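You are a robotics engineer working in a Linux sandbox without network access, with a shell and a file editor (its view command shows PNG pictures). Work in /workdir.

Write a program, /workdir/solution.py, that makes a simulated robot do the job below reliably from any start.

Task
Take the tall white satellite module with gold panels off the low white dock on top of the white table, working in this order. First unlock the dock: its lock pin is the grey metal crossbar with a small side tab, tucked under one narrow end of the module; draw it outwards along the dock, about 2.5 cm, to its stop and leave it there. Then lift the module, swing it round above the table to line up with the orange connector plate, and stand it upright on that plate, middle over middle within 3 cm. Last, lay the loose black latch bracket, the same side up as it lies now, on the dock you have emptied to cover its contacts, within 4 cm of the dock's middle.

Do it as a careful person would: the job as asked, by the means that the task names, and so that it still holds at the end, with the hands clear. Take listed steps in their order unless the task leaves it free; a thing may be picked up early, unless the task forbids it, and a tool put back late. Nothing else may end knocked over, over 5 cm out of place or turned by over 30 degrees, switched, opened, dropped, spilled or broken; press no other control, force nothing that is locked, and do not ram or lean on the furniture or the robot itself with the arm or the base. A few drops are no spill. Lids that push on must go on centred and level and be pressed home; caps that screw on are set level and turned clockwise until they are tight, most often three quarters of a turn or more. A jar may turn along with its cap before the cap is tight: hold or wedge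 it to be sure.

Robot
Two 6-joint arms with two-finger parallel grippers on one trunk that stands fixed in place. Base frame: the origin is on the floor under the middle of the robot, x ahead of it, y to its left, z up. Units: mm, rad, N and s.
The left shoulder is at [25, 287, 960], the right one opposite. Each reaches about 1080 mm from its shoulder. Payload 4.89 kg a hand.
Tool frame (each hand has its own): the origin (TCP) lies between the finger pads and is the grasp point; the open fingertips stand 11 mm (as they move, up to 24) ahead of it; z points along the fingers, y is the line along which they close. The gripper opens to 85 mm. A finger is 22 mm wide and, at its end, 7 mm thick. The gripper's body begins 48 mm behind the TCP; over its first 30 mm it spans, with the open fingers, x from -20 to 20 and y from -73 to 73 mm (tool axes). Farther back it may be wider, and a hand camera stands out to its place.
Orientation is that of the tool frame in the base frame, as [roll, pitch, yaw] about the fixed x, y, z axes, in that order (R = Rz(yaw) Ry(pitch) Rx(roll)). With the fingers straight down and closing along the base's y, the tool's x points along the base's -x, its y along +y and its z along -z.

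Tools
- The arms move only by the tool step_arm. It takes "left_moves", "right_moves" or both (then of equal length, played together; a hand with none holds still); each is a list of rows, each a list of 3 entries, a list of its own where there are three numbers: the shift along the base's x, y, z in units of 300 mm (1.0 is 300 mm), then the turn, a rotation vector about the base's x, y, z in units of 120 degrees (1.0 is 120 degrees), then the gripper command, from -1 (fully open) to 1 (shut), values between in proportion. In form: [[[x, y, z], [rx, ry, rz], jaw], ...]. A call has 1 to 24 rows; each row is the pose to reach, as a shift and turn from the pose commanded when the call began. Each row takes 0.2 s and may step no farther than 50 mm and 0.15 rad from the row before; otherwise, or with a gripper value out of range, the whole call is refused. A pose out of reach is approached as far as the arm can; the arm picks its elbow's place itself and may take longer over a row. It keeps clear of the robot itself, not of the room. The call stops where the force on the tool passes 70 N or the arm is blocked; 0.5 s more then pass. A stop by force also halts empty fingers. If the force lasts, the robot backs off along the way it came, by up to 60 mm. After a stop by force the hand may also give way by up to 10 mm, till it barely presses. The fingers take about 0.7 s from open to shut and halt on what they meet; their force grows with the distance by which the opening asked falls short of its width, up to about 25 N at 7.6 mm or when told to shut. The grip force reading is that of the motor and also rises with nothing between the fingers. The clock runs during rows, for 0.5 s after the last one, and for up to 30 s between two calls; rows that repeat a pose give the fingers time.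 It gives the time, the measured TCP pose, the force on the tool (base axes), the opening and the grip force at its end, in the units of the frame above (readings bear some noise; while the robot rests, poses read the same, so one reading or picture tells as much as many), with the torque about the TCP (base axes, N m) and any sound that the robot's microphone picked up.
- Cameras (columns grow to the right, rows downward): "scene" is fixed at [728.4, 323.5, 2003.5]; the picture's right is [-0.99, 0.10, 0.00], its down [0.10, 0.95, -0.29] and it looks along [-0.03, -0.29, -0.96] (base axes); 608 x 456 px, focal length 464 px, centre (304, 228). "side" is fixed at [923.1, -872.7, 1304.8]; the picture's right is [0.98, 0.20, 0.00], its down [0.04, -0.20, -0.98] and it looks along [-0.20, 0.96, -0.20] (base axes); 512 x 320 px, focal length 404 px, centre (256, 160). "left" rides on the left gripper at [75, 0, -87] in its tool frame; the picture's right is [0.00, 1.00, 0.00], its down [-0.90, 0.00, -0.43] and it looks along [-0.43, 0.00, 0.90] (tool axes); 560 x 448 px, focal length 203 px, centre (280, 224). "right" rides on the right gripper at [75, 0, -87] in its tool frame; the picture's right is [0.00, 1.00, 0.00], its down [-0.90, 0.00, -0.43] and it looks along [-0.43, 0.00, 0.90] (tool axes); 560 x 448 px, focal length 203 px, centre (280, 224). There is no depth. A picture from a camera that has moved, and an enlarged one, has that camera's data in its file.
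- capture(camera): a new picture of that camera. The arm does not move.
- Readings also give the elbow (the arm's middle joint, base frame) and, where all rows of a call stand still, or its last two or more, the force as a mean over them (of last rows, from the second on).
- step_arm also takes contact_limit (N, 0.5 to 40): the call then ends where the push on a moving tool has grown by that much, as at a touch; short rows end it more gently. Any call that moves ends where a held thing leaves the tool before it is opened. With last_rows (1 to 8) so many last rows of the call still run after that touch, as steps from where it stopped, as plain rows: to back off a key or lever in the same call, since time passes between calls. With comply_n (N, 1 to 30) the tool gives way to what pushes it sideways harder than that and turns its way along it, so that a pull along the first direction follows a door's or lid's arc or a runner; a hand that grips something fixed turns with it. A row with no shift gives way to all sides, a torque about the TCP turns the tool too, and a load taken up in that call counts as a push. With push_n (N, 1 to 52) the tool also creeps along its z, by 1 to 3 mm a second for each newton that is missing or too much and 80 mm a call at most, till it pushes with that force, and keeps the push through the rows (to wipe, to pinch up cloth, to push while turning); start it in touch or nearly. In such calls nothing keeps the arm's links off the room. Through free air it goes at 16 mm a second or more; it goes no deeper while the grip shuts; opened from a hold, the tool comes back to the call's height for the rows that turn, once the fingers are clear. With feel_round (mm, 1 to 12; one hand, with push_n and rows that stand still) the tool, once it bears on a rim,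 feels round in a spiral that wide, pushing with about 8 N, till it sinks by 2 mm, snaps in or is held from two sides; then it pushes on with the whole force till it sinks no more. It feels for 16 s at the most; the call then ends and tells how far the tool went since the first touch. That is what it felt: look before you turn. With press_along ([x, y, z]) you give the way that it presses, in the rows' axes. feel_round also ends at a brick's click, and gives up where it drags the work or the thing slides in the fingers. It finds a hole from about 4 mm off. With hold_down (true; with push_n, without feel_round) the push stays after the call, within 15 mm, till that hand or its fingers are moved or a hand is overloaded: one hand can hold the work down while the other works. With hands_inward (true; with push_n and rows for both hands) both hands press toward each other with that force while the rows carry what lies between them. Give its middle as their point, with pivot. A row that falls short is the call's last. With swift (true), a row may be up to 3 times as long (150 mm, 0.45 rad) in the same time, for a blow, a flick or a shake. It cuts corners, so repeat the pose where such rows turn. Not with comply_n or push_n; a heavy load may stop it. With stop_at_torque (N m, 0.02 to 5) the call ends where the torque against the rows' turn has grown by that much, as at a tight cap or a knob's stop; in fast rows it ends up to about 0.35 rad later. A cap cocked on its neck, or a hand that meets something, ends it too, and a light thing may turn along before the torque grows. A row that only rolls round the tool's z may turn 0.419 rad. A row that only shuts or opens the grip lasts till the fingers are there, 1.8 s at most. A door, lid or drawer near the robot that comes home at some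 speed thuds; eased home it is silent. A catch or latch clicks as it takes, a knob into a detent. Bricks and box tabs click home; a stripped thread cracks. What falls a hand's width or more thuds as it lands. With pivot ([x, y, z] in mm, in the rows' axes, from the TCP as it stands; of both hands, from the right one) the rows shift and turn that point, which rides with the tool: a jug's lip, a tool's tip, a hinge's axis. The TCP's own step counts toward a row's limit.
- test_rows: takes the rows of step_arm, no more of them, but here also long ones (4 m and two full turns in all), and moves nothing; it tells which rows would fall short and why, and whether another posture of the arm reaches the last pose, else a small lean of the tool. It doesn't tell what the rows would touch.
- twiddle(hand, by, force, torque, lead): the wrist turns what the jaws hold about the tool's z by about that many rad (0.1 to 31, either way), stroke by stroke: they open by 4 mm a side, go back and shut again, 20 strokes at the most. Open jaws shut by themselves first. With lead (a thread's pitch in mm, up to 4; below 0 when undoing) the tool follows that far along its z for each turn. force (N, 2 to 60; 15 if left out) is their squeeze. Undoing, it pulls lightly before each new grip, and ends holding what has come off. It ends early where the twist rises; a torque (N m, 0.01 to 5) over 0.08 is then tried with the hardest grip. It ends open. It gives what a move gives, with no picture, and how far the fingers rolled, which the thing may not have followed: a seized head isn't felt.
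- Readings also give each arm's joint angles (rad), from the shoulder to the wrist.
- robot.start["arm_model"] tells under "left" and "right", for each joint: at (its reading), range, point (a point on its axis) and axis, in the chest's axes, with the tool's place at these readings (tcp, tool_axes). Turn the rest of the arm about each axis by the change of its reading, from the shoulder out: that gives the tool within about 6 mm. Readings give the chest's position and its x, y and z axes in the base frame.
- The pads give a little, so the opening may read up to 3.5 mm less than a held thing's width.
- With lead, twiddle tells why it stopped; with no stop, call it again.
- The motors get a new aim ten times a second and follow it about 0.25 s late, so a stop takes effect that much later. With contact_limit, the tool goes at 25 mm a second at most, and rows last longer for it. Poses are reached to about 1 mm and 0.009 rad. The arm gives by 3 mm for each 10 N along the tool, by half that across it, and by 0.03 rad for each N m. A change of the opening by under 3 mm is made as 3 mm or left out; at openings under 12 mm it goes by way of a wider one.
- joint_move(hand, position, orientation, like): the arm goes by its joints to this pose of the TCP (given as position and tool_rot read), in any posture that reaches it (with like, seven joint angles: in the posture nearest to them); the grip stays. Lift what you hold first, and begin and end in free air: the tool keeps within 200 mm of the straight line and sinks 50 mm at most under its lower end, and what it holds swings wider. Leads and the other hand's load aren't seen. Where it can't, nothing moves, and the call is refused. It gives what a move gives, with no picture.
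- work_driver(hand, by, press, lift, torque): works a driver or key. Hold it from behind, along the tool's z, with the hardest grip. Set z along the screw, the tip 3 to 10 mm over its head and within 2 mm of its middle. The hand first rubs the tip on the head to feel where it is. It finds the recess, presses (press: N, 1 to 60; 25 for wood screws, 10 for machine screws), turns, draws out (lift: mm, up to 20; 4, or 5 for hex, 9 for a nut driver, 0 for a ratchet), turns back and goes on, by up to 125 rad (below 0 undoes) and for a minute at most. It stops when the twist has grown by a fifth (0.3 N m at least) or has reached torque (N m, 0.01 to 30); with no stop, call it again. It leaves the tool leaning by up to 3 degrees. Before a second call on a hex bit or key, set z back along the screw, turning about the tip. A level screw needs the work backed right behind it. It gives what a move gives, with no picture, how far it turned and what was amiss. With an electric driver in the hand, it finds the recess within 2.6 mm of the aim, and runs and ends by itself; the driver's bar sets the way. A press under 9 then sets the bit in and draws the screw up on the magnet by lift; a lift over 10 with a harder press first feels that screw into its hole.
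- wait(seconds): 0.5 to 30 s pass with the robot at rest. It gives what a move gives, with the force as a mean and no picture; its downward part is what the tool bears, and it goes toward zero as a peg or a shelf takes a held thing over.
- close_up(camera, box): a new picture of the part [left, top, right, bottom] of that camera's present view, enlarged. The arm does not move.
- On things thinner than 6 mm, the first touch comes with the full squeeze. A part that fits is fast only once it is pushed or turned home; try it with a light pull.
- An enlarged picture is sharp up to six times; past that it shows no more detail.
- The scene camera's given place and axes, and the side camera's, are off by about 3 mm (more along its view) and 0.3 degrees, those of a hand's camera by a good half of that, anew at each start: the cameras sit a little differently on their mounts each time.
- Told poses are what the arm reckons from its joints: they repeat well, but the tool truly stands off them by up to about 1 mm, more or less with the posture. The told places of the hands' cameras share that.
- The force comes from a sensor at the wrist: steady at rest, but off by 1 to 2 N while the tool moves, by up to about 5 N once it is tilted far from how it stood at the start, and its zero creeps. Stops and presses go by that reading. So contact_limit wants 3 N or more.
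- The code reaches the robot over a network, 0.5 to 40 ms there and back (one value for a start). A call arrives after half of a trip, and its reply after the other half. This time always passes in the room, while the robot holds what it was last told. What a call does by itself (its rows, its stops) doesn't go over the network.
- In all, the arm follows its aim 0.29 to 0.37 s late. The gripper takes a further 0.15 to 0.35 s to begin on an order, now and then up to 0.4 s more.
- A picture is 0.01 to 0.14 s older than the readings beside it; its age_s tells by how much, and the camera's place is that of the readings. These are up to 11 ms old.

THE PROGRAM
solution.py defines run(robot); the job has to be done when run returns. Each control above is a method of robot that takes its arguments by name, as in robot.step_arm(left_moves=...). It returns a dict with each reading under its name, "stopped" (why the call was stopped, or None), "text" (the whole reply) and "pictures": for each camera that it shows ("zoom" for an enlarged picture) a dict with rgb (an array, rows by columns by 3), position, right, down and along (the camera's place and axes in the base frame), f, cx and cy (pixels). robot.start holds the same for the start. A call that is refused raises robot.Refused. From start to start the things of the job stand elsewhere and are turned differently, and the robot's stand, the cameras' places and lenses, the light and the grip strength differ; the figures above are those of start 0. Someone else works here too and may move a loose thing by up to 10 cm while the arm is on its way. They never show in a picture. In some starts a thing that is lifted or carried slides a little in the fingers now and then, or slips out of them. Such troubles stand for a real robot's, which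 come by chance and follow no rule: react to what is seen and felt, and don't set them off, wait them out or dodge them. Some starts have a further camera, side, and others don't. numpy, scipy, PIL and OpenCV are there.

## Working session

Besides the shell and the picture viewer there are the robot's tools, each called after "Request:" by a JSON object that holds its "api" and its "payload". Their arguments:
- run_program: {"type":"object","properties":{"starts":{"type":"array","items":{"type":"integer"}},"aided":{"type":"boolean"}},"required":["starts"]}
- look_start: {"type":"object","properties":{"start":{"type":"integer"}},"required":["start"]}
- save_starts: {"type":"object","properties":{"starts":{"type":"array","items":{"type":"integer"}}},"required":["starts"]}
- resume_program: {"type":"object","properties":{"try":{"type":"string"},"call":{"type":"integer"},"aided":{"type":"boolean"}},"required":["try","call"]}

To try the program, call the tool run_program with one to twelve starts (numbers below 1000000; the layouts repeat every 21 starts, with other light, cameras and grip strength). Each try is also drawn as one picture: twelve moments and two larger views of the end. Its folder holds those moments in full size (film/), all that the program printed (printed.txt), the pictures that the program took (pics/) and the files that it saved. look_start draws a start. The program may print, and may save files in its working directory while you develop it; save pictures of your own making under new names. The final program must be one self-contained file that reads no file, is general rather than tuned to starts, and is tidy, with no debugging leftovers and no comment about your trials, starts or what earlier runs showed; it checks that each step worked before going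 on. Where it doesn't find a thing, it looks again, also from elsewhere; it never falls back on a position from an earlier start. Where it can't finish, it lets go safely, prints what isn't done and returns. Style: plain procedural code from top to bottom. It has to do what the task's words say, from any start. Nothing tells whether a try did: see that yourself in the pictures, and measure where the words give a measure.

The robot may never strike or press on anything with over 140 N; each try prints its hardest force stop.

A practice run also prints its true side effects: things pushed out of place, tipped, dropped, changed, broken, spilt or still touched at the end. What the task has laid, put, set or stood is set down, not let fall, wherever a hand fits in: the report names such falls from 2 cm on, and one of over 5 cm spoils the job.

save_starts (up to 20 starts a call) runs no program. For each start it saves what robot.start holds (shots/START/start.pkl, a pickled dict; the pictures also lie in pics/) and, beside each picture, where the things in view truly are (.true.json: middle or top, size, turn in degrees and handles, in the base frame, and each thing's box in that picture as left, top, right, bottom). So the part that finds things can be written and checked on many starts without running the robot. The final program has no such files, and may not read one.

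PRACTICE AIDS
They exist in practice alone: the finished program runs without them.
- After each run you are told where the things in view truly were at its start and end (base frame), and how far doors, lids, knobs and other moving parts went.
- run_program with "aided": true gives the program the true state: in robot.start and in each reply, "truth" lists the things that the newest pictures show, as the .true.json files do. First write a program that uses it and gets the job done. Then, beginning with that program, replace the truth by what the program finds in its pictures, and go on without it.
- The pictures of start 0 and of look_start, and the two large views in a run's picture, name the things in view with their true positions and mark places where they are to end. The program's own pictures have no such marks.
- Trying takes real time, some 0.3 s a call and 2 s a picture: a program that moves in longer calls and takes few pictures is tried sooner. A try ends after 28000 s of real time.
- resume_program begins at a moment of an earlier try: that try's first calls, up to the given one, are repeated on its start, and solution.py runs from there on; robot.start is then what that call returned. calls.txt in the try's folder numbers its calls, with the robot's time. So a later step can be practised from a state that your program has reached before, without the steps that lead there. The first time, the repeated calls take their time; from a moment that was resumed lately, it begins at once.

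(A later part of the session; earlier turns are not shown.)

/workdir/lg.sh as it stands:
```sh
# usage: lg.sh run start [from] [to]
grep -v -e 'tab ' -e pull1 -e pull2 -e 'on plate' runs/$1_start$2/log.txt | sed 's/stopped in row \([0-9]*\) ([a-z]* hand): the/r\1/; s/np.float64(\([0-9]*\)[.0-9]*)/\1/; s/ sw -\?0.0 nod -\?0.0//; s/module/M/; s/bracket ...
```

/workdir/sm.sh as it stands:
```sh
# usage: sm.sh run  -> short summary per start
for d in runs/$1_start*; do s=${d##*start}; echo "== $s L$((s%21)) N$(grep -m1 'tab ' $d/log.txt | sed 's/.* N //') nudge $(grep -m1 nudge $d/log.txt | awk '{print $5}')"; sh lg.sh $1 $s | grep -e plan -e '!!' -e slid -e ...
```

```bash
cd /workdir; sh sm.sh 054 | sed 's/; the commanded pose[^;]*//g; s/, 0))/))/g'
```

```text
== 330 L15 N23.8  nudge 4.99
46s plan (205, [('r', (35, -40, 106)), ('l', (30, -30, 0))]) None ; 84s    !! R 1.30 r15 held thing L the tool; 105s plan (50, [('l', (25, -30, 0))]) 1 ; 153s wL 0.82 slid [ 2.7 -0.3 -4.9] 3.10; 218s    !! L 10.50 r14 held thing left the tool; 242s plan (50, [('l', (30, -30, 0))]) 1 ; 290s wL 0.95 slid [ 2.6 -2.2 -2.8] -0.60; 398s back L ; 425s STOPPED the plate was not found; 439s    !! L 7.40  [-0.22  0.37  1.22  2.35  1.27 -2.4 ] ; 439s    why every row is in reach; 
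== 337 L1 N22.0  nudge 5.09
43s plan (45, [('l', (35, 20, 66))]) 0 ; 75s    !! L 6.10  [0.09 0.64 0.66 1.67 1.14 1.36] ; 75s    why every row is in reach; 96s wL 0.84 slid [-4.5  1.9 -3.9] 3.90; 139s plan (21, [('l', np.float64(-25.0))]) 15 ; 
== 344 L8 N20.9  nudge 5.27
42s plan (10, [('l', (25, 30, 0))]) 0 ; 85s wL 1.00 slid [-0.8  2.9 -4.7] -0.30; 92s back L ; 101s    !! L 189.50 r7 held thing left the tool; 239s STOPPED the M was not found; 
== 348 L12 N21.6  nudge 4.84
42s plan (115, [('r', (30, -20, 0)), ('l', (25, 40, 0))]) None ; 104s wR 0.95 slid [-2.8  0.5 -0.7] 0.30; 132s plan (57, [('l', (25, 40, 0))]) 1 ; 176s wL 0.98 slid [ 2.9  0.2 -3.6] 1.90; 200s back L ; 212s plan (157, [('l', (25, 40, 0))]) 1 ; 224s    !! L 406.30 r4 held thing left the tool; 245s plan (149, [('r', (25, 0, 0)), ('l', (35, -20, 108))]) None ; 311s wR 0.94 slid [4.4 0.5 0. ] 2.10; 343s plan (140, [('l', (40, -20, 108))]) 0 ; 394s    !! L r19 held thing left the tool; ; 396s    !! L 0.50 heard: thud [0.87 0.83 0.4  1.77 1.78 1.28] ; 495s inspect askew M L  0.39; 592s inspect askew M L  0.31; 596s inspect askew M L  0.39; 643s STOPPED the M was not found; 
== 350 L14 N23.1  nudge 5.28
40s plan (113, [('r', (30, 0, 21)), ('l', (30, 30, 0))]) None ; 103s wR 0.94 slid [ 3.2  5.6 -1.6] 2.20; 130s plan (50, [('l', (30, 30, 0))]) 1 ; 172s wL 0.98 slid [-1.4  0.6 -2.9] 5.20; 190s    !! L 1.60 r20 held thing left the tool; 242s plan (50, [('l', (25, 30, 0))]) 1 ; 276s wL 0.98 slid [-3.2 -1.3 -0.6] 3.10; 315s    !! L 23.10 r15 held thing left the tool; 490s STOPPED the M was not found; 
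== 351 L15 N24.4  nudge 5.08
44s plan (203, [('r', (35, -40, 103)), ('l', (25, -30, 0))]) None ; 78s    !! R r11 held thing L the tool ; 100s plan (156, [('r', (35, -40, 63)), ('l', (25, -30, 0))]) None ; 145s wR 0.98 slid [ 2.3  6.6 -8.3] 3.90; 176s plan (50, [('l', (25, -30, 0))]) 1 ; 222s wL 0.97 slid [-0.7  1.6 -8.2] -0.40; 294s    !! L 1.10 r16 held thing left the tool; 316s plan (57, [('l', (25, -40, 0))]) 1 ; 355s wL 0.98 slid [-1.5 -0.9 -3.5] 0.90; 378s    !! L 0.70 r14 held thing left the tool; 402s plan (57, [('l', (30, -40, 0))]) 1 ; 440s wL 0.95 slid [-1.6 -0.5 -3.7] -1.80; 482s plan (56, [('r', np.float64(-37.5))]) 38 ; 505s    !! R 0.40 r4 held thing L the tool; 524s plan (66, [('r', np.float64(-37.5))]) 38 ; 556s    !! R 10.60 r11 held thing L the tool; 570s plan (38, [('r', np.float64(45.0))]) 11 ; 594s    !! R 82.90 r16 held thing L the tool; 610s STOPPED no arm can move the B where it has to go; 
== 353 L17 N35.7  nudge 4.65
44s plan (51, [('r', (25, 0, 0)), ('l', (25, 0, 0))]) None ; 82s wR 0.98 slid [ 1.4  1.6 -0.5] 0.60; 112s plan (0, [('l', (25, 0, 0))]) 0 ; 137s    !! L r13 held thing left the tool; ; 158s plan (0, [('l', (25, 0, 0))]) 0 ; 193s wL 1.00 slid [ 0.4  1.6 -1.2] 0.50; 226s plan (0, [('r', np.float64(0.0))]) 13 ; 
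== 354 L18 N40.2  nudge 5.08
40s plan (0, [('l', (25, 0, 0))]) 0 ; 79s wL 1.00 slid [  3.2   4.7 -12.5] 2.90; 120s plan (0, [('l', np.float64(0.0))]) 13 ; 144s    !! L 0.50 r15 held thing left the tool; 
== 357 L0 N35.4  nudge 5.05
45s plan (59, [('r', (30, -30, 0)), ('l', (25, 0, 0))]) None ; 80s wR 0.88 slid [ 4.   2.2 -1.1] -1.40; 109s plan (0, [('l', (25, 0, 0))]) 0 ; 146s wL 1.00 slid [-1.7  2.9  0.5] 0.50; 180s plan (16, [('r', np.float64(32.5))]) 12 ; 
== 358 L1 N30.6  nudge 5.10
43s plan (14, [('l', (30, 10, 24))]) 0 ; 69s    !! L r15 held thing left the tool; ; 72s    !! L 20.00  [0.13 0.85 0.03 1.28 1.32 1.4 ] ; 72s    why L hand would fall short: row 1 (row 1: joint 3 at its end (1 is at the shoulder); short by 11.0 mm ; 115s plan (27, [('l', (35, 20, 30))]) 0 ; 159s wL 0.87 slid [ 1.3  3.4 -4. ] 2.70; 194s plan (21, [('l', np.float64(-25.0))]) 15 ; 
== 359 L2 N30.6  nudge 5.21
41s plan (53, [('r', (30, -10, 0)), ('l', (25, 0, 0))]) None ; 86s wR 0.94 slid [-0.5 -4.4  2.8] -1.20; 115s plan (0, [('l', (25, 0, 0))]) 0 ; 154s wL 1.00 slid [-0.4  4.9 -9.5] -0.20; 188s plan (0, [('r', np.float64(7.5))]) 13 ; 207s    !! R 0.70 r4 held thing L the tool; 219s plan (1, [('r', np.float64(10.0))]) 13 ; 
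== 361 L4 N22.0  nudge 4.69
42s plan (65, [('r', (30, -30, 0)), ('l', (30, 10, 0))]) None ; 84s wR 1.00 slid [-0.3  4.4 -5.8] 4.20; 116s plan (2, [('l', (30, 10, 0))]) 0 ; 153s    !! L 175.30 heard: thud r15 held thing left the tool; 155s    !! L 1.20 heard: thud [0.25 0.08 1.35 1.79 1.67 2.3 ] ; 244s inspect askew M L  0.28; 342s inspect askew M L  0.29; 344s inspect askew M L  0.36; 404s STOPPED the M was not found; 
```

```bash
cd /workdir; f(){ sh lg.sh 054 $1 | sed -n "$2" | grep -v 'watch plate' | sed 's/; the commanded pose.*//; s/ yaw / /; s/ | F.*op/ op/; s/ r[0-9]* force\?//' | cut -c1-112; echo; }; f 344 '/85s watch M/,/101s/p'; f 348 '/176s watch M/,/224s/p'; f 350 '/172s watch M/,/190s/p';  f 330 '/153s watch M/,/218s/p' | grep -v watch
```

```text
85s watch M L [590.8 418.0 991.3 -66.8 sw 12.1 nod 1.4] 1.00 slid [-0.8  2.9 -4.7] -0.30
85s miss L [ 6.7  2.2 -5.2] 0.10 op 24.5 N 20.3 
86s watch M L [595.0 412.5 986.5 -66.8 sw 12.2 nod 1.4] 1.00 slid [-0.9  3.1 -4.8] -0.20
86s miss L [-0.5  1.3 -1.2] 0.30 op 24.5 N 21.1 
87s watch M L [596.0 414.3 985.5 -66.4 sw 12.2 nod 1.6] 1.00 slid [-1.   3.1 -4.8] -0.10
87s miss L [ 1.2 -0.7  0.2] -0.20 op 24.5 N 20.8 
88s watch M L [595.2 413.8 985.4 -65.9 sw 12.6 nod 1.6] 0.96 slid [-1.   4.3 -4.7] 0.30
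88s miss L [1.3 0.2 0.4] -0.70 op 24.5 N 21.0 
90s watch M L [598.1 412.9 985.8 -66.9 sw 11.9 nod 1.6] 0.96 slid [-0.7  3.  -4.7] -0.10
90s miss L [-1.2 -2.  -0.2] 0.30 op 24.5 N 20.3 
91s watch M L [595.0 412.2 985.4 -66.8 sw 12.4 nod 1.2] 0.96 slid [-1.   4.2 -4.6] 0.10
91s miss L [-0.8  1.4 -0.3] 0.30 op 24.5 N 20.7 
92s back L op 24.5 N 20.7 
101s    !! L 189.50 r7 held thing left the tool

176s watch M L [736.7 127.4 1009.8 -35.0 sw 13.5 nod -0.3] 0.98 slid [ 2.9  0.2 -3.6] 1.90
176s miss L [ -1.8  13.1 -21.3] -0.60 op 24.8 N 22.4 
177s watch M L [742.6 139.0 988.6 -36.5 sw 13.6 nod -0.5] 0.94 slid [ 2.5  0.5 -3.6] 2.10
177s miss L [-1.2  0.   0.2] 1.00 op 24.8 N 22.1 
178s watch M L [740.9 139.9 988.9 -35.3 sw 13.5 nod -0.3] 0.98 slid [ 2.6 -0.1 -3.5] 2.00
178s miss L [ 2.   0.4 -0.7] -0.20 op 24.8 N 21.5 
179s watch M L [742.9 139.3 987.8 -35.2 sw 13.7 nod -0.2] 0.94 slid [ 2.7  1.3 -3.6] 2.20
179s miss L [ 0.1 -0.1  0.6] -0.40 op 24.8 N 21.7 
184s touch L 1.30 op 24.8 N 22.1
184s watch M L [742.0 138.6 975.8 -35.2 sw 13.7 nod -0.2] 1.00 slid [ 2.5  0.4 -3.8] 2.20
189s watch M L [708.8 94.3 957.3 -35.6 sw 12.9 nod 0.2] 0.94 slid [ 2.4  1.3 -6.5] 15.30
189s stood L [-1.5 -54.8 -4.0 -0.0 sw 12.9 nod 0.2] op 26.4 N 21.3 
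194s watch M L [737.2 133.4 981.5 -35.5 sw 15.8 nod 0.2] 1.00 slid [ 2.8  2.7 -9.4] 3.90
194s miss L [ 3.5 12.6  8.9] 0.10 op 25.2 N 21.4 
195s watch M L [748.3 143.0 990.0 -35.8 sw 15.5 nod 0.2] 1.00 slid [ 2.6  3.  -9.8] 3.60
195s miss L [-0.2 -1.5 -0. ] 0.20 op 25.2 N 21.8 
196s watch M L [746.3 142.3 990.3 -35.0 sw 15.6 nod 0.5] 1.00 slid [ 2.9  2.9 -9.7] 3.70
196s miss L [ 1.7 -0.2  0.5] -0.50 op 25.2 N 21.4 
197s watch M L [748.6 140.4 990.3 -35.9 sw 15.6 nod 0.1] 0.98 slid [ 2.8  3.5 -9.9] 3.70
197s miss L [-2.2  0.1 -0. ] 0.40 op 25.2 N 21.4 
198s watch M L [745.9 142.6 990.7 -35.0 sw 15.6 nod 0.6] 1.00 slid [ 2.8  3.2 -9.7] 3.60
198s miss L [ 2.3  0.1 -0.1] -0.50 op 25.2 N 21.7 
200s watch M L [748.2 143.1 990.4 -36.0 sw 15.1 nod 0.6] 0.96 slid [ 2.8  2.8 -9.7] 3.30
200s miss L [-0.1 -1.8 -0.1] 0.40 op 25.2 N 21.6 
200s back L op 25.2 N 21.9 
212s sighting plate scene [737.9 137.0 920.0 145.1] 0.85
212s plan (157, [('l', (25, 40, 0, 0))]) 1 [737.9 137.0 964.0 -34.9]
224s    !! L 406.30 r4 held thing left the tool

172s watch M L [849.4 -19.5 1010.0 -43.3 sw 15.8 nod -2.5] 0.98 slid [-1.4  0.6 -2.9] 5.20
172s miss L [-11.6  16.7 -13. ] 0.50 op 26.0 N 23.0 
174s watch M L [851.6 -0.3 997.0 -43.3 sw 15.8 nod -2.5] 1.00 slid [-1.3  0.7 -3.3] 5.20
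174s miss L [ 0.1  1.3 -0.2] 0.50 op 26.0 N 23.0 
175s watch M L [852.8 -0.8 997.1 -42.7 sw 15.9 nod -2.5] 0.98 slid [-0.9 -0.1 -3. ] 5.00
175s miss L [-0.4  0.7 -0.3] -0.10 op 26.0 N 23.2 
179s touch L 0.60 op 26.0 N 23.1
179s watch M L [850.6 -0.0 983.1 -41.9 sw 16.2 nod -2.0] 0.92 slid [-0.6  0.7 -3.1] 5.30
186s watch M L [815.0 -40.0 959.7 -43.1 sw 12.6 nod 0.0] 1.00 slid [-0.6  3.1 -7. ] 18.60
186s stood L [-1.1 -53.1 -5.0 -0.3 sw 12.6 nod 0.0] op 26.9 N 22.7 
190s    !! L 1.60 r20 held thing left the tool

153s miss L [  5.5  12.1 -14.4] -0.30 op 25.2 N 21.8 
156s miss L [-1.1 -0.9 -0.7] 0.10 op 25.2 N 22.1 
157s miss L [-0.6 -0.4 -0.5] 0.10 op 25.2 N 22.5 
162s touch L 0.60 op 25.2 N 22.7
168s stood L [-0.2 -47.7 -5.6 0.3 sw 11.5 nod 0.3] op 26.4 N 23.7 
174s miss L [ 1.4 19.3  7. ] -0.40 op 25.6 N 23.8 
176s miss L [ -0.5 -18.2  -2.8] 0.10 op 25.6 N 23.8 
180s miss L [-1.4  0.8  0.2] 0.10 op 25.6 N 23.8 
181s miss L [-0.1  0.3 -0.2] 0.10 op 25.6 N 24.0 
186s touch L 0.60 op 25.6 N 23.5
192s stood L [1.7 6.2 -0.1 -0.3 sw -0.9 nod 0.2] op 25.6 N 24.4 
198s miss L [-3.4 -7.3  1.1] -0.40 op 25.6 N 23.7 
201s miss L [ 0.3 -1.1  0.8] 0.10 op 25.6 N 23.8 
208s touch L -0.60 op 25.6 N 23.0
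214s stood L [-2.7 20.4 -2.8 0.0 sw -4.3 nod 0.2] op 24.1 N 19.0 
218s    !! L 10.50 r14 held thing left the tool
```

```bash
cd /workdir && ls && wc -l src/*.py && cat mk.sh ed.py && cat src/a_motion.py
```

```text
__pycache__
ba.py
ba2.py
ed.py
gr.sh
lg.sh
lib.py
log.txt
mk.sh
mm.py
o1.py
old
pics
runs
shots
sm.sh
solution.py
src
src_v1
start0
summ.py
sv.py
t1.py
t10.py
t11.py
t12.py
t13.py
t14.py
t15.py
t2.py
t3.py
t4.py
t5.py
t6.py
t7.py
t8.py
t9.py
util.py
v
vz.py
  356 src/a_motion.py
  201 src/b_vision.py
   91 src/c_find.py
  224 src/d_plan.py
  405 src/e_task.py
    3 src/x_dock.py
   18 src/x_drop.py
   36 src/x_grip.py
    3 src/x_n.py
   23 src/x_peek.py
    8 src/x_r.py
   21 src/x_seat.py
   24 src/x_views.py
   29 src/z_log.py
 1442 total
cat src/a_motion.py src/b_vision.py src/c_find.py src/d_plan.py src/e_task.py src/z_log.py $@ > solution.py; python3 -c "import ast;ast.parse(open('solution.py').read())"
def sub(path,old,new):
    s=open(path).read()
    assert old in s,(path,old)
    open(path,'w').write(s.replace(old,new))
def cut(path,a,b,new):
    s=open(path).read(); i=s.index(a); j=s.index(b,i) if b else len(s)
    open(path,'w').write(s[:i]+new+s[j:])
A,B,C,D,E=['src/'+n+'.py' for n in ('a_motion','b_vision','c_find','d_plan','e_task')]
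"""Unlock the dock, stand the module on the orange plate, lay the bracket on the dock.

Units are mm, degrees and N. A pose is a 4 x 4 matrix in the base frame. A thing's own frame has
its origin in the middle of its underside, x along its length and z up. The module's x points to
the lock pin's end, and the long hinge bar by which it is carried is on its -y side.
"""
from itertools import product
from types import SimpleNamespace

import cv2
import numpy as np
from scipy import ndimage
from scipy.spatial.distance import cdist
from scipy.spatial.transform import Rotation

X, Y, Z = np.eye(3)
HANDS = ('left', 'right')
OTHER = {'left': 'right', 'right': 'left'}


class Trouble(Exception):
    """A step did not work."""


# ---------------------------------------------------------------- poses

def shift(x=0.0, y=0.0, z=0.0):
    pose = np.eye(4)
    pose[:3, 3] = x, y, z
    return pose


def turn(axis, degrees):
    pose = np.eye(4)
    pose[:3, :3] = Rotation.from_rotvec(axis * np.radians(degrees)).as_matrix()
    return pose


def level(x, y, z, yaw):
    return shift(x, y, z) @ turn(Z, yaw)


def pointing(place, z, x):
    """The pose at this place whose z axis is z and whose x axis is nearest to x."""
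    z = unit(z)
    x = unit(x - z * (z @ x))
    pose = shift(*place)
    pose[:3, :3] = np.column_stack([x, np.cross(z, x), z])
    return pose


def unit(v):
    return v / np.linalg.norm(v, axis=-1, keepdims=True)


def dot(a, b):
    return np.sum(a * b, axis=-1)


def inverse(pose):
    return np.linalg.inv(pose)


def apply(pose, points):
    return np.asarray(points, float) @ np.swapaxes(pose[..., :3, :3], -1, -2) + pose[..., None, :3, 3]


def spot(pose, x=0.0, y=0.0, z=0.0):
    return pose[..., :3, :] @ np.array([x, y, z, 1.0])


def yaw_of(pose):
    return np.degrees(np.arctan2(pose[1, 0], pose[0, 0]))


def tilt_of(pose):
    return np.degrees(np.arccos(np.clip(pose[2, 2], -1, 1)))


def wrap(degrees):
    return (degrees + 180) % 360 - 180


def gap(a, b):
    """Shift and rotation vector (rad) that lead from pose a to pose b."""
    return b[:3, 3] - a[:3, 3], Rotation.from_matrix(b[:3, :3] @ a[:3, :3].T).as_rotvec()


def blend(a, b, part):
    move, spin = gap(a, b)
    pose = shift(*(a[:3, 3] + part * move))
    pose[:3, :3] = Rotation.from_rotvec(part * spin).as_matrix() @ a[:3, :3]
    return pose


# ---------------------------------------------------------------- the arms

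ARM_BASE = np.array([60.0, -420.0, 960.0])      # the right arm's; the left arm is its mirror image
MIRROR = {'left': np.array([1, -1, 1]), 'right': np.array([1, 1, 1])}
UPPER_ARM, FOREARM, SIDE_STEP, WRIST, HAND = 425.0, 392.0, 134.0, 100.0, 242.0
JOINT_RANGE = np.array([[-2.8, 2.8], [-1.5, 1.85], [0.22, 2.7], [-1.05, 4.6], [0.3, 2.84], [-2.98, 2.98]])

# Balls that wrap an arm: upper arm, forearm, wrist, then the hand (place in the tool frame, radius).
HAND_BALLS = np.array([[0, 0, -170, 46], [0, 0, -115, 44], [75, 0, -87, 30], [-55, 0, -100, 24],
                       [0, 38, -62, 34], [0, -38, -62, 34], [0, 50, -25, 22], [0, -50, -25, 22],
                       [0, 44, 5, 15], [0, -44, 5, 15], [0, 0, 10, 16]], float)
RADII = np.concatenate([[58] * 7, [62, 50, 46, 44, 44, 44, 44, 44, 44, 48], [50, 50], HAND_BALLS[:, 3]])
LINKS, FINGERS = 19, 7                          # how many balls wrap the links and the fingers


def joints(hand, poses):
    """Joint angles (rad) for tool poses, elbow up; nan where the arm cannot take the pose."""
    place, x, z = (poses[..., :3, k] * MIRROR[hand] for k in (3, 0, 2))
    wrist = place - HAND * z - ARM_BASE
    with np.errstate(invalid='ignore', divide='ignore'):
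        q1 = np.arctan2(wrist[..., 1], wrist[..., 0]) - np.arcsin(SIDE_STEP / np.hypot(wrist[..., 0], wrist[..., 1]))
        out = np.stack([np.cos(q1), np.sin(q1), 0 * q1], -1)
        side = np.cross(Z, out)
        link = unit(np.cross(z, side))
        far, high = dot(wrist - WRIST * link, out), (wrist - WRIST * link)[..., 2]
        q3 = np.arccos((far ** 2 + high ** 2 - UPPER_ARM ** 2 - FOREARM ** 2) / (2 * UPPER_ARM * FOREARM))
        q2 = np.arctan2(far, high) - np.arctan2(FOREARM * np.sin(q3), UPPER_ARM + FOREARM * np.cos(q3))
        q4 = (q2 + q3 - np.arctan2(-link[..., 2], dot(link, out)) + 1.3) % (2 * np.pi) - 1.3
        q = np.stack([q1, q2, q3, q4, np.arccos(dot(z, side)), np.arctan2(dot(np.cross(x, link), z), -dot(link, x))], -1)
        fine = np.all((q > JOINT_RANGE[:, 0]) & (q < JOINT_RANGE[:, 1]), -1)
    return np.where(fine[..., None], q, np.nan)


def reaches(hand, poses):
    return np.isfinite(joints(hand, poses)[..., 0])


def posture(hand, q):
    """Tool poses, and the middles of the balls that wrap the arm, for joint angles."""
    q1, q2, q3, q4, q5, q6 = np.moveaxis(np.asarray(q)[..., None], -2, 0)
    out = np.cos(q1) * X + np.sin(q1) * Y
    side = np.cross(Z, out)
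    elbow = ARM_BASE + UPPER_ARM * (np.sin(q2) * out + np.cos(q2) * Z)
    end = elbow + FOREARM * (np.sin(q2 + q3) * out + np.cos(q2 + q3) * Z)
    link = np.cos(q2 + q3 - q4) * out - np.sin(q2 + q3 - q4) * Z
    wrist = end + SIDE_STEP * side + WRIST * link
    z = np.cos(q5) * side + np.sin(q5) * np.cross(side, link)
    x = np.cross(link, z) * np.sin(q6) - link * np.cos(q6)
    balls = [ARM_BASE + (elbow - ARM_BASE) * k + 138 * side for k in np.linspace(0.2, 1, 7)]
    balls += [elbow + (end - elbow) * k + 7 * side for k in np.linspace(0, 1, 10)]
    balls += [end + SIDE_STEP * side, wrist]
    place, x, z = (wrist + HAND * z) * MIRROR[hand], x * MIRROR[hand], z * MIRROR[hand]
    poses = np.zeros(place.shape[:-1] + (4, 4))
    poses[..., :3, :] = np.stack([x, np.cross(z, x), z, place], -1)
    poses[..., 3, 3] = 1
    return poses, np.concatenate([np.stack(balls, -2) * MIRROR[hand], apply(poses, HAND_BALLS[:, :3])], -2)


def tool(job, hand):
    pose = shift(*job.reading[hand + '_position'])
    pose[:3, :3] = Rotation.from_euler('xyz', job.reading[hand + '_tool_rot']).as_matrix()
    return pose


def angles(job, hand):
    return np.delete(job.reading[hand + '_joint angles'], 2)


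def opening(job, hand):
    return job.reading[hand + '_opening']


def force(job, hand):
    return np.array(job.reading[hand + '_contact_force'])


# ---------------------------------------------------------------- keeping clear

TABLE = 920.0
SIZE = {'module': (252, 112, 250), 'dock': (280, 128, 74), 'plate': (208, 133, 45), 'bracket': (148, 111, 21)}
BOXES = {**{name: [size] for name, size in SIZE.items()}, 'module': [(252, 112, 205), (214, 104, 233), (158, 112, 250)]}
CHEST = (shift(20, 0, 0), (300, 1100, 900))
ARM_GAP = 60.0                                  # the robot does not let its arms come nearer than this


def box_distance(points, pose, size):
    beyond = np.abs(apply(inverse(pose), points) - [0, 0, size[2] / 2]) - np.array(size) / 2
    return np.linalg.norm(np.maximum(beyond, 0), axis=-1) + np.minimum(beyond.max(-1), 0)


def room(job, hand, q, touching=(), skip=(), others=None):
    """Clearance of the arm at joint angles q, with the other arm as it is or in each of the postures
    given. The fingers may meet the things that they are touching, and the hand may then go low."""
    balls = posture(hand, q)[1]
    clear = box_distance(balls, *CHEST)
    for other in posture(OTHER[hand], [angles(job, OTHER[hand])] if others is None else others)[1]:
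        clear = np.minimum(clear, (cdist(balls.reshape(-1, 3), other) - RADII).min(-1).reshape(clear.shape) - ARM_GAP)
    own = np.linalg.norm(balls[..., LINKS + 1:, None, :] - balls[..., None, :LINKS - 2:2, :], axis=-1) - RADII[:LINKS - 2:2]
    clear[..., LINKS + 1:] = np.minimum(clear[..., LINKS + 1:], own.min(-1))
    arm = slice(3, -FINGERS if touching else None)
    clear[..., arm] = np.minimum(clear[..., arm], balls[..., arm, 2] - TABLE - (0 if touching else 45))
    for name, pose in job.things.items():
        part = slice(-FINGERS if name in touching else None)
        for size in BOXES[name] * (name not in skip):
            clear[..., part] = np.minimum(clear[..., part], box_distance(balls[..., part, :], pose, size))
    return np.nan_to_num((clear - RADII).min(-1), nan=-1e3)


def joint_line(a, b):
    count = 2 + int(np.abs(b - a) @ [30, 28, 20, 12, 9, 7] * 0.6)
    return np.linspace(a, b, count)


def route(job, hand, goal, attempt=0):
    """Joint angles along a free way to the goal's joint angles, by a point in between if need be."""
    start = angles(job, hand)
    need = min(25, *(room(job, hand, np.array([start, goal])) - 3))
    spread = np.random.default_rng(attempt).normal(size=(600, 6)) * [0.45, 0.4, 0.4, 0.5, 0.4, 0.4]
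    share = np.linspace(0, 1, 5)[np.arange(600) % 5, None]
    vias = np.clip(start + share * (goal - start) + spread * np.linspace(0, 1.5, 600)[:, None], *JOINT_RANGE.T)
    vias = vias[room(job, hand, vias) > need]
    length = np.linalg.norm(vias - start, axis=1) + np.linalg.norm(vias - goal, axis=1)
    for via in [start, *vias[np.argsort(length)]][30 * attempt:]:
        way = np.vstack([joint_line(start, via), joint_line(via, goal)])
        if room(job, hand, way).min() > need:
            return way
    return None


# ---------------------------------------------------------------- moving

def send(job, hand, poses, **options):
    """One step_arm call through these tool poses. False if it was stopped."""
    here = tool(job, hand)
    steps = [gap(here, pose) for pose in poses]
    jaw = float(np.clip(1 - job.jaw[hand] / 42.5, -1, 1))
    rows = [[(move / 300).tolist(), (spin / np.radians(120)).tolist(), jaw] for move, spin in steps]
    job.reading = job.robot.step_arm(**{hand + '_moves': rows}, **options)
    return not job.reading['stopped']


def follow(job, hand, way, pace=42.0, **options):
    """Moves the tool along a list of poses by at most pace mm a row. False if it was stopped."""
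    way = [tool(job, hand), *way]
    spans = [max(np.linalg.norm(move), 320 * np.linalg.norm(spin), 1e-6) for move, spin in map(gap, way, way[1:])]
    marks = np.concatenate([[0], np.cumsum(spans)])
    calls = int(marks[-1] // (20 * pace)) + 1
    for begin in np.arange(calls) * marks[-1] / calls:
        count = int(marks[-1] / calls // pace) + 1
        strides = np.ones(1) if count == 1 else np.concatenate([[0.5], np.ones(count - 1), [0.5]])
        stops = np.interp(begin + np.cumsum(strides) / strides.sum() * marks[-1] / calls, marks, np.arange(len(way)))
        index = np.minimum(stops.astype(int), len(way) - 2)
        poses = [blend(way[k], way[k + 1], stop - k) for k, stop in zip(index, stops)]
        if not send(job, hand, poses, **options) or np.linalg.norm(gap(tool(job, hand), poses[-1])[0]) > 15:
            return False
    return True


def set_jaw(job, hand, width):
    job.jaw[hand] = width
    send(job, hand, [tool(job, hand)])


def parked(hand):
    return pointing(np.array([290.0, -500, 1270]) * MIRROR[hand], -Z, -X)


def travel(job, hand, goal):
    """Takes the empty hand to a tool pose by a free way, and by another if the arm falls short."""
    q = joints(hand, goal)
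    for attempt in range(3):
        if np.abs(q - angles(job, hand)).max() < 0.005:
            return
        way = route(job, hand, q, attempt)
        if way is None and not np.allclose(goal, parked(hand)):
            park(job, OTHER[hand])
            park(job, hand)
            way = route(job, hand, q, attempt)
        if way is not None and follow(job, hand, posture(hand, way)[0]):
            return
    raise Trouble(f'the {hand} arm found no free way')


def park(job, hand):
    if hand != job.holder:
        travel(job, hand, parked(hand))


# ---------------------------------------------------------------- pictures

def camera_pose(picture):
    return pointing(picture['position'], np.array(picture['along'], float), np.array(picture['right'], float))


def project(picture, points):
    seen = apply(inverse(picture['pose']), points)
    return picture['f'] * seen[..., :2] / np.maximum(seen[..., 2:], 1) + [picture['cx'] - 0.5, picture['cy'] - 0.5]


def lens(job, camera):
    """The camera's data as it stands now."""
    first = job.lenses[camera]
    return dict(first, pose=tool(job, camera) @ first['pose']) if camera in HANDS else first


def snap(job, camera, points=None):
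    """A new picture, enlarged on these points if they are given."""
    view = lens(job, camera)
    full = np.array([view['cx'], view['cy']]) * 2
    if points is None:
        picture = job.robot.capture(camera=camera)['pictures'][camera]
    else:
        pixels = project(view, points)
        size = full * np.clip(np.max(np.ptp(pixels, axis=0) / full), 1 / 6, 1)
        corner = np.clip((pixels.min(0) + pixels.max(0) - size) / 2, 0, full - size)
        box = [int(side) for side in (*corner, *(corner + size))]
        picture = job.robot.close_up(camera=camera, box=box)['pictures']['zoom']
    return dict(picture, pose=camera_pose(picture), camera=camera)


def corners(pose, size, margin=0.0):
    signs = np.array(list(product((-1, 1), repeat=3)))
    return apply(pose, signs * (np.array(size) / 2 + margin) + [0, 0, size[2] / 2])


def viewpoint(job, hand, target, towards, distance, hidden_by=(), others=()):
    """Takes the hand's camera to where it sees the target from about this direction and distance,
    clear of the postures that the other arm is going to take. False if there is no such place."""
    if hand == job.holder:
        return False
    mount = job.lenses[hand]['pose'][:3, 3]
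    bearing, rise = np.degrees(np.arctan2(towards[1], towards[0])), np.degrees(np.arcsin(unit(towards)[2]))
    poses, costs = [], []
    for swing, lift, far, roll in product(range(-90, 91, 10), (-20, -10, 0, 10, 20), (1, 1.25, 1.6), (0, 90, 180, 270)):
        frame = shift(*target) @ turn(Z, bearing + swing) @ turn(Y, -90 - np.clip(rise + lift, 5, 88))
        poses.append(frame @ shift(0, 0, -far * distance) @ turn(Z, roll) @ shift(*-mount))
        costs.append(abs(swing) + 1.5 * abs(lift) + 60 * (far - 1))
    poses = np.array(poses)
    q = joints(hand, poses)
    sight = np.linspace(spot(poses, *mount), target, 14, axis=1)[:, :-2]
    others = np.array([angles(job, OTHER[hand]), *others])
    free = (np.linalg.norm(sight[:, :, None] - posture(OTHER[hand], others[0])[1], axis=-1) - RADII).min((1, 2)) > 40
    for name in hidden_by:
        if name in job.things:
            free &= box_distance(sight, job.things[name], SIZE[name]).min(1) > 40
    costs = costs + 4 * np.abs(q - angles(job, hand)).sum(1)
    usable = np.flatnonzero(free & (room(job, hand, q, others=others) > 30))
    for k in usable[np.argsort(costs[usable])][:8]:
        if route(job, hand, q[k]) is not None:
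            travel(job, hand, poses[k])
            return True
    return False


def begin(robot):
    job = SimpleNamespace(robot=robot, reading=robot.start, things={}, lenses={}, jaw=dict.fromkeys(HANDS, 85.0), holder=None)
    for camera in ('scene', *HANDS):
        picture = robot.start['pictures'][camera]
        carrier = tool(job, camera) if camera in HANDS else np.eye(4)
        job.lenses[camera] = dict(picture, pose=inverse(carrier) @ camera_pose(picture))
    return job
```

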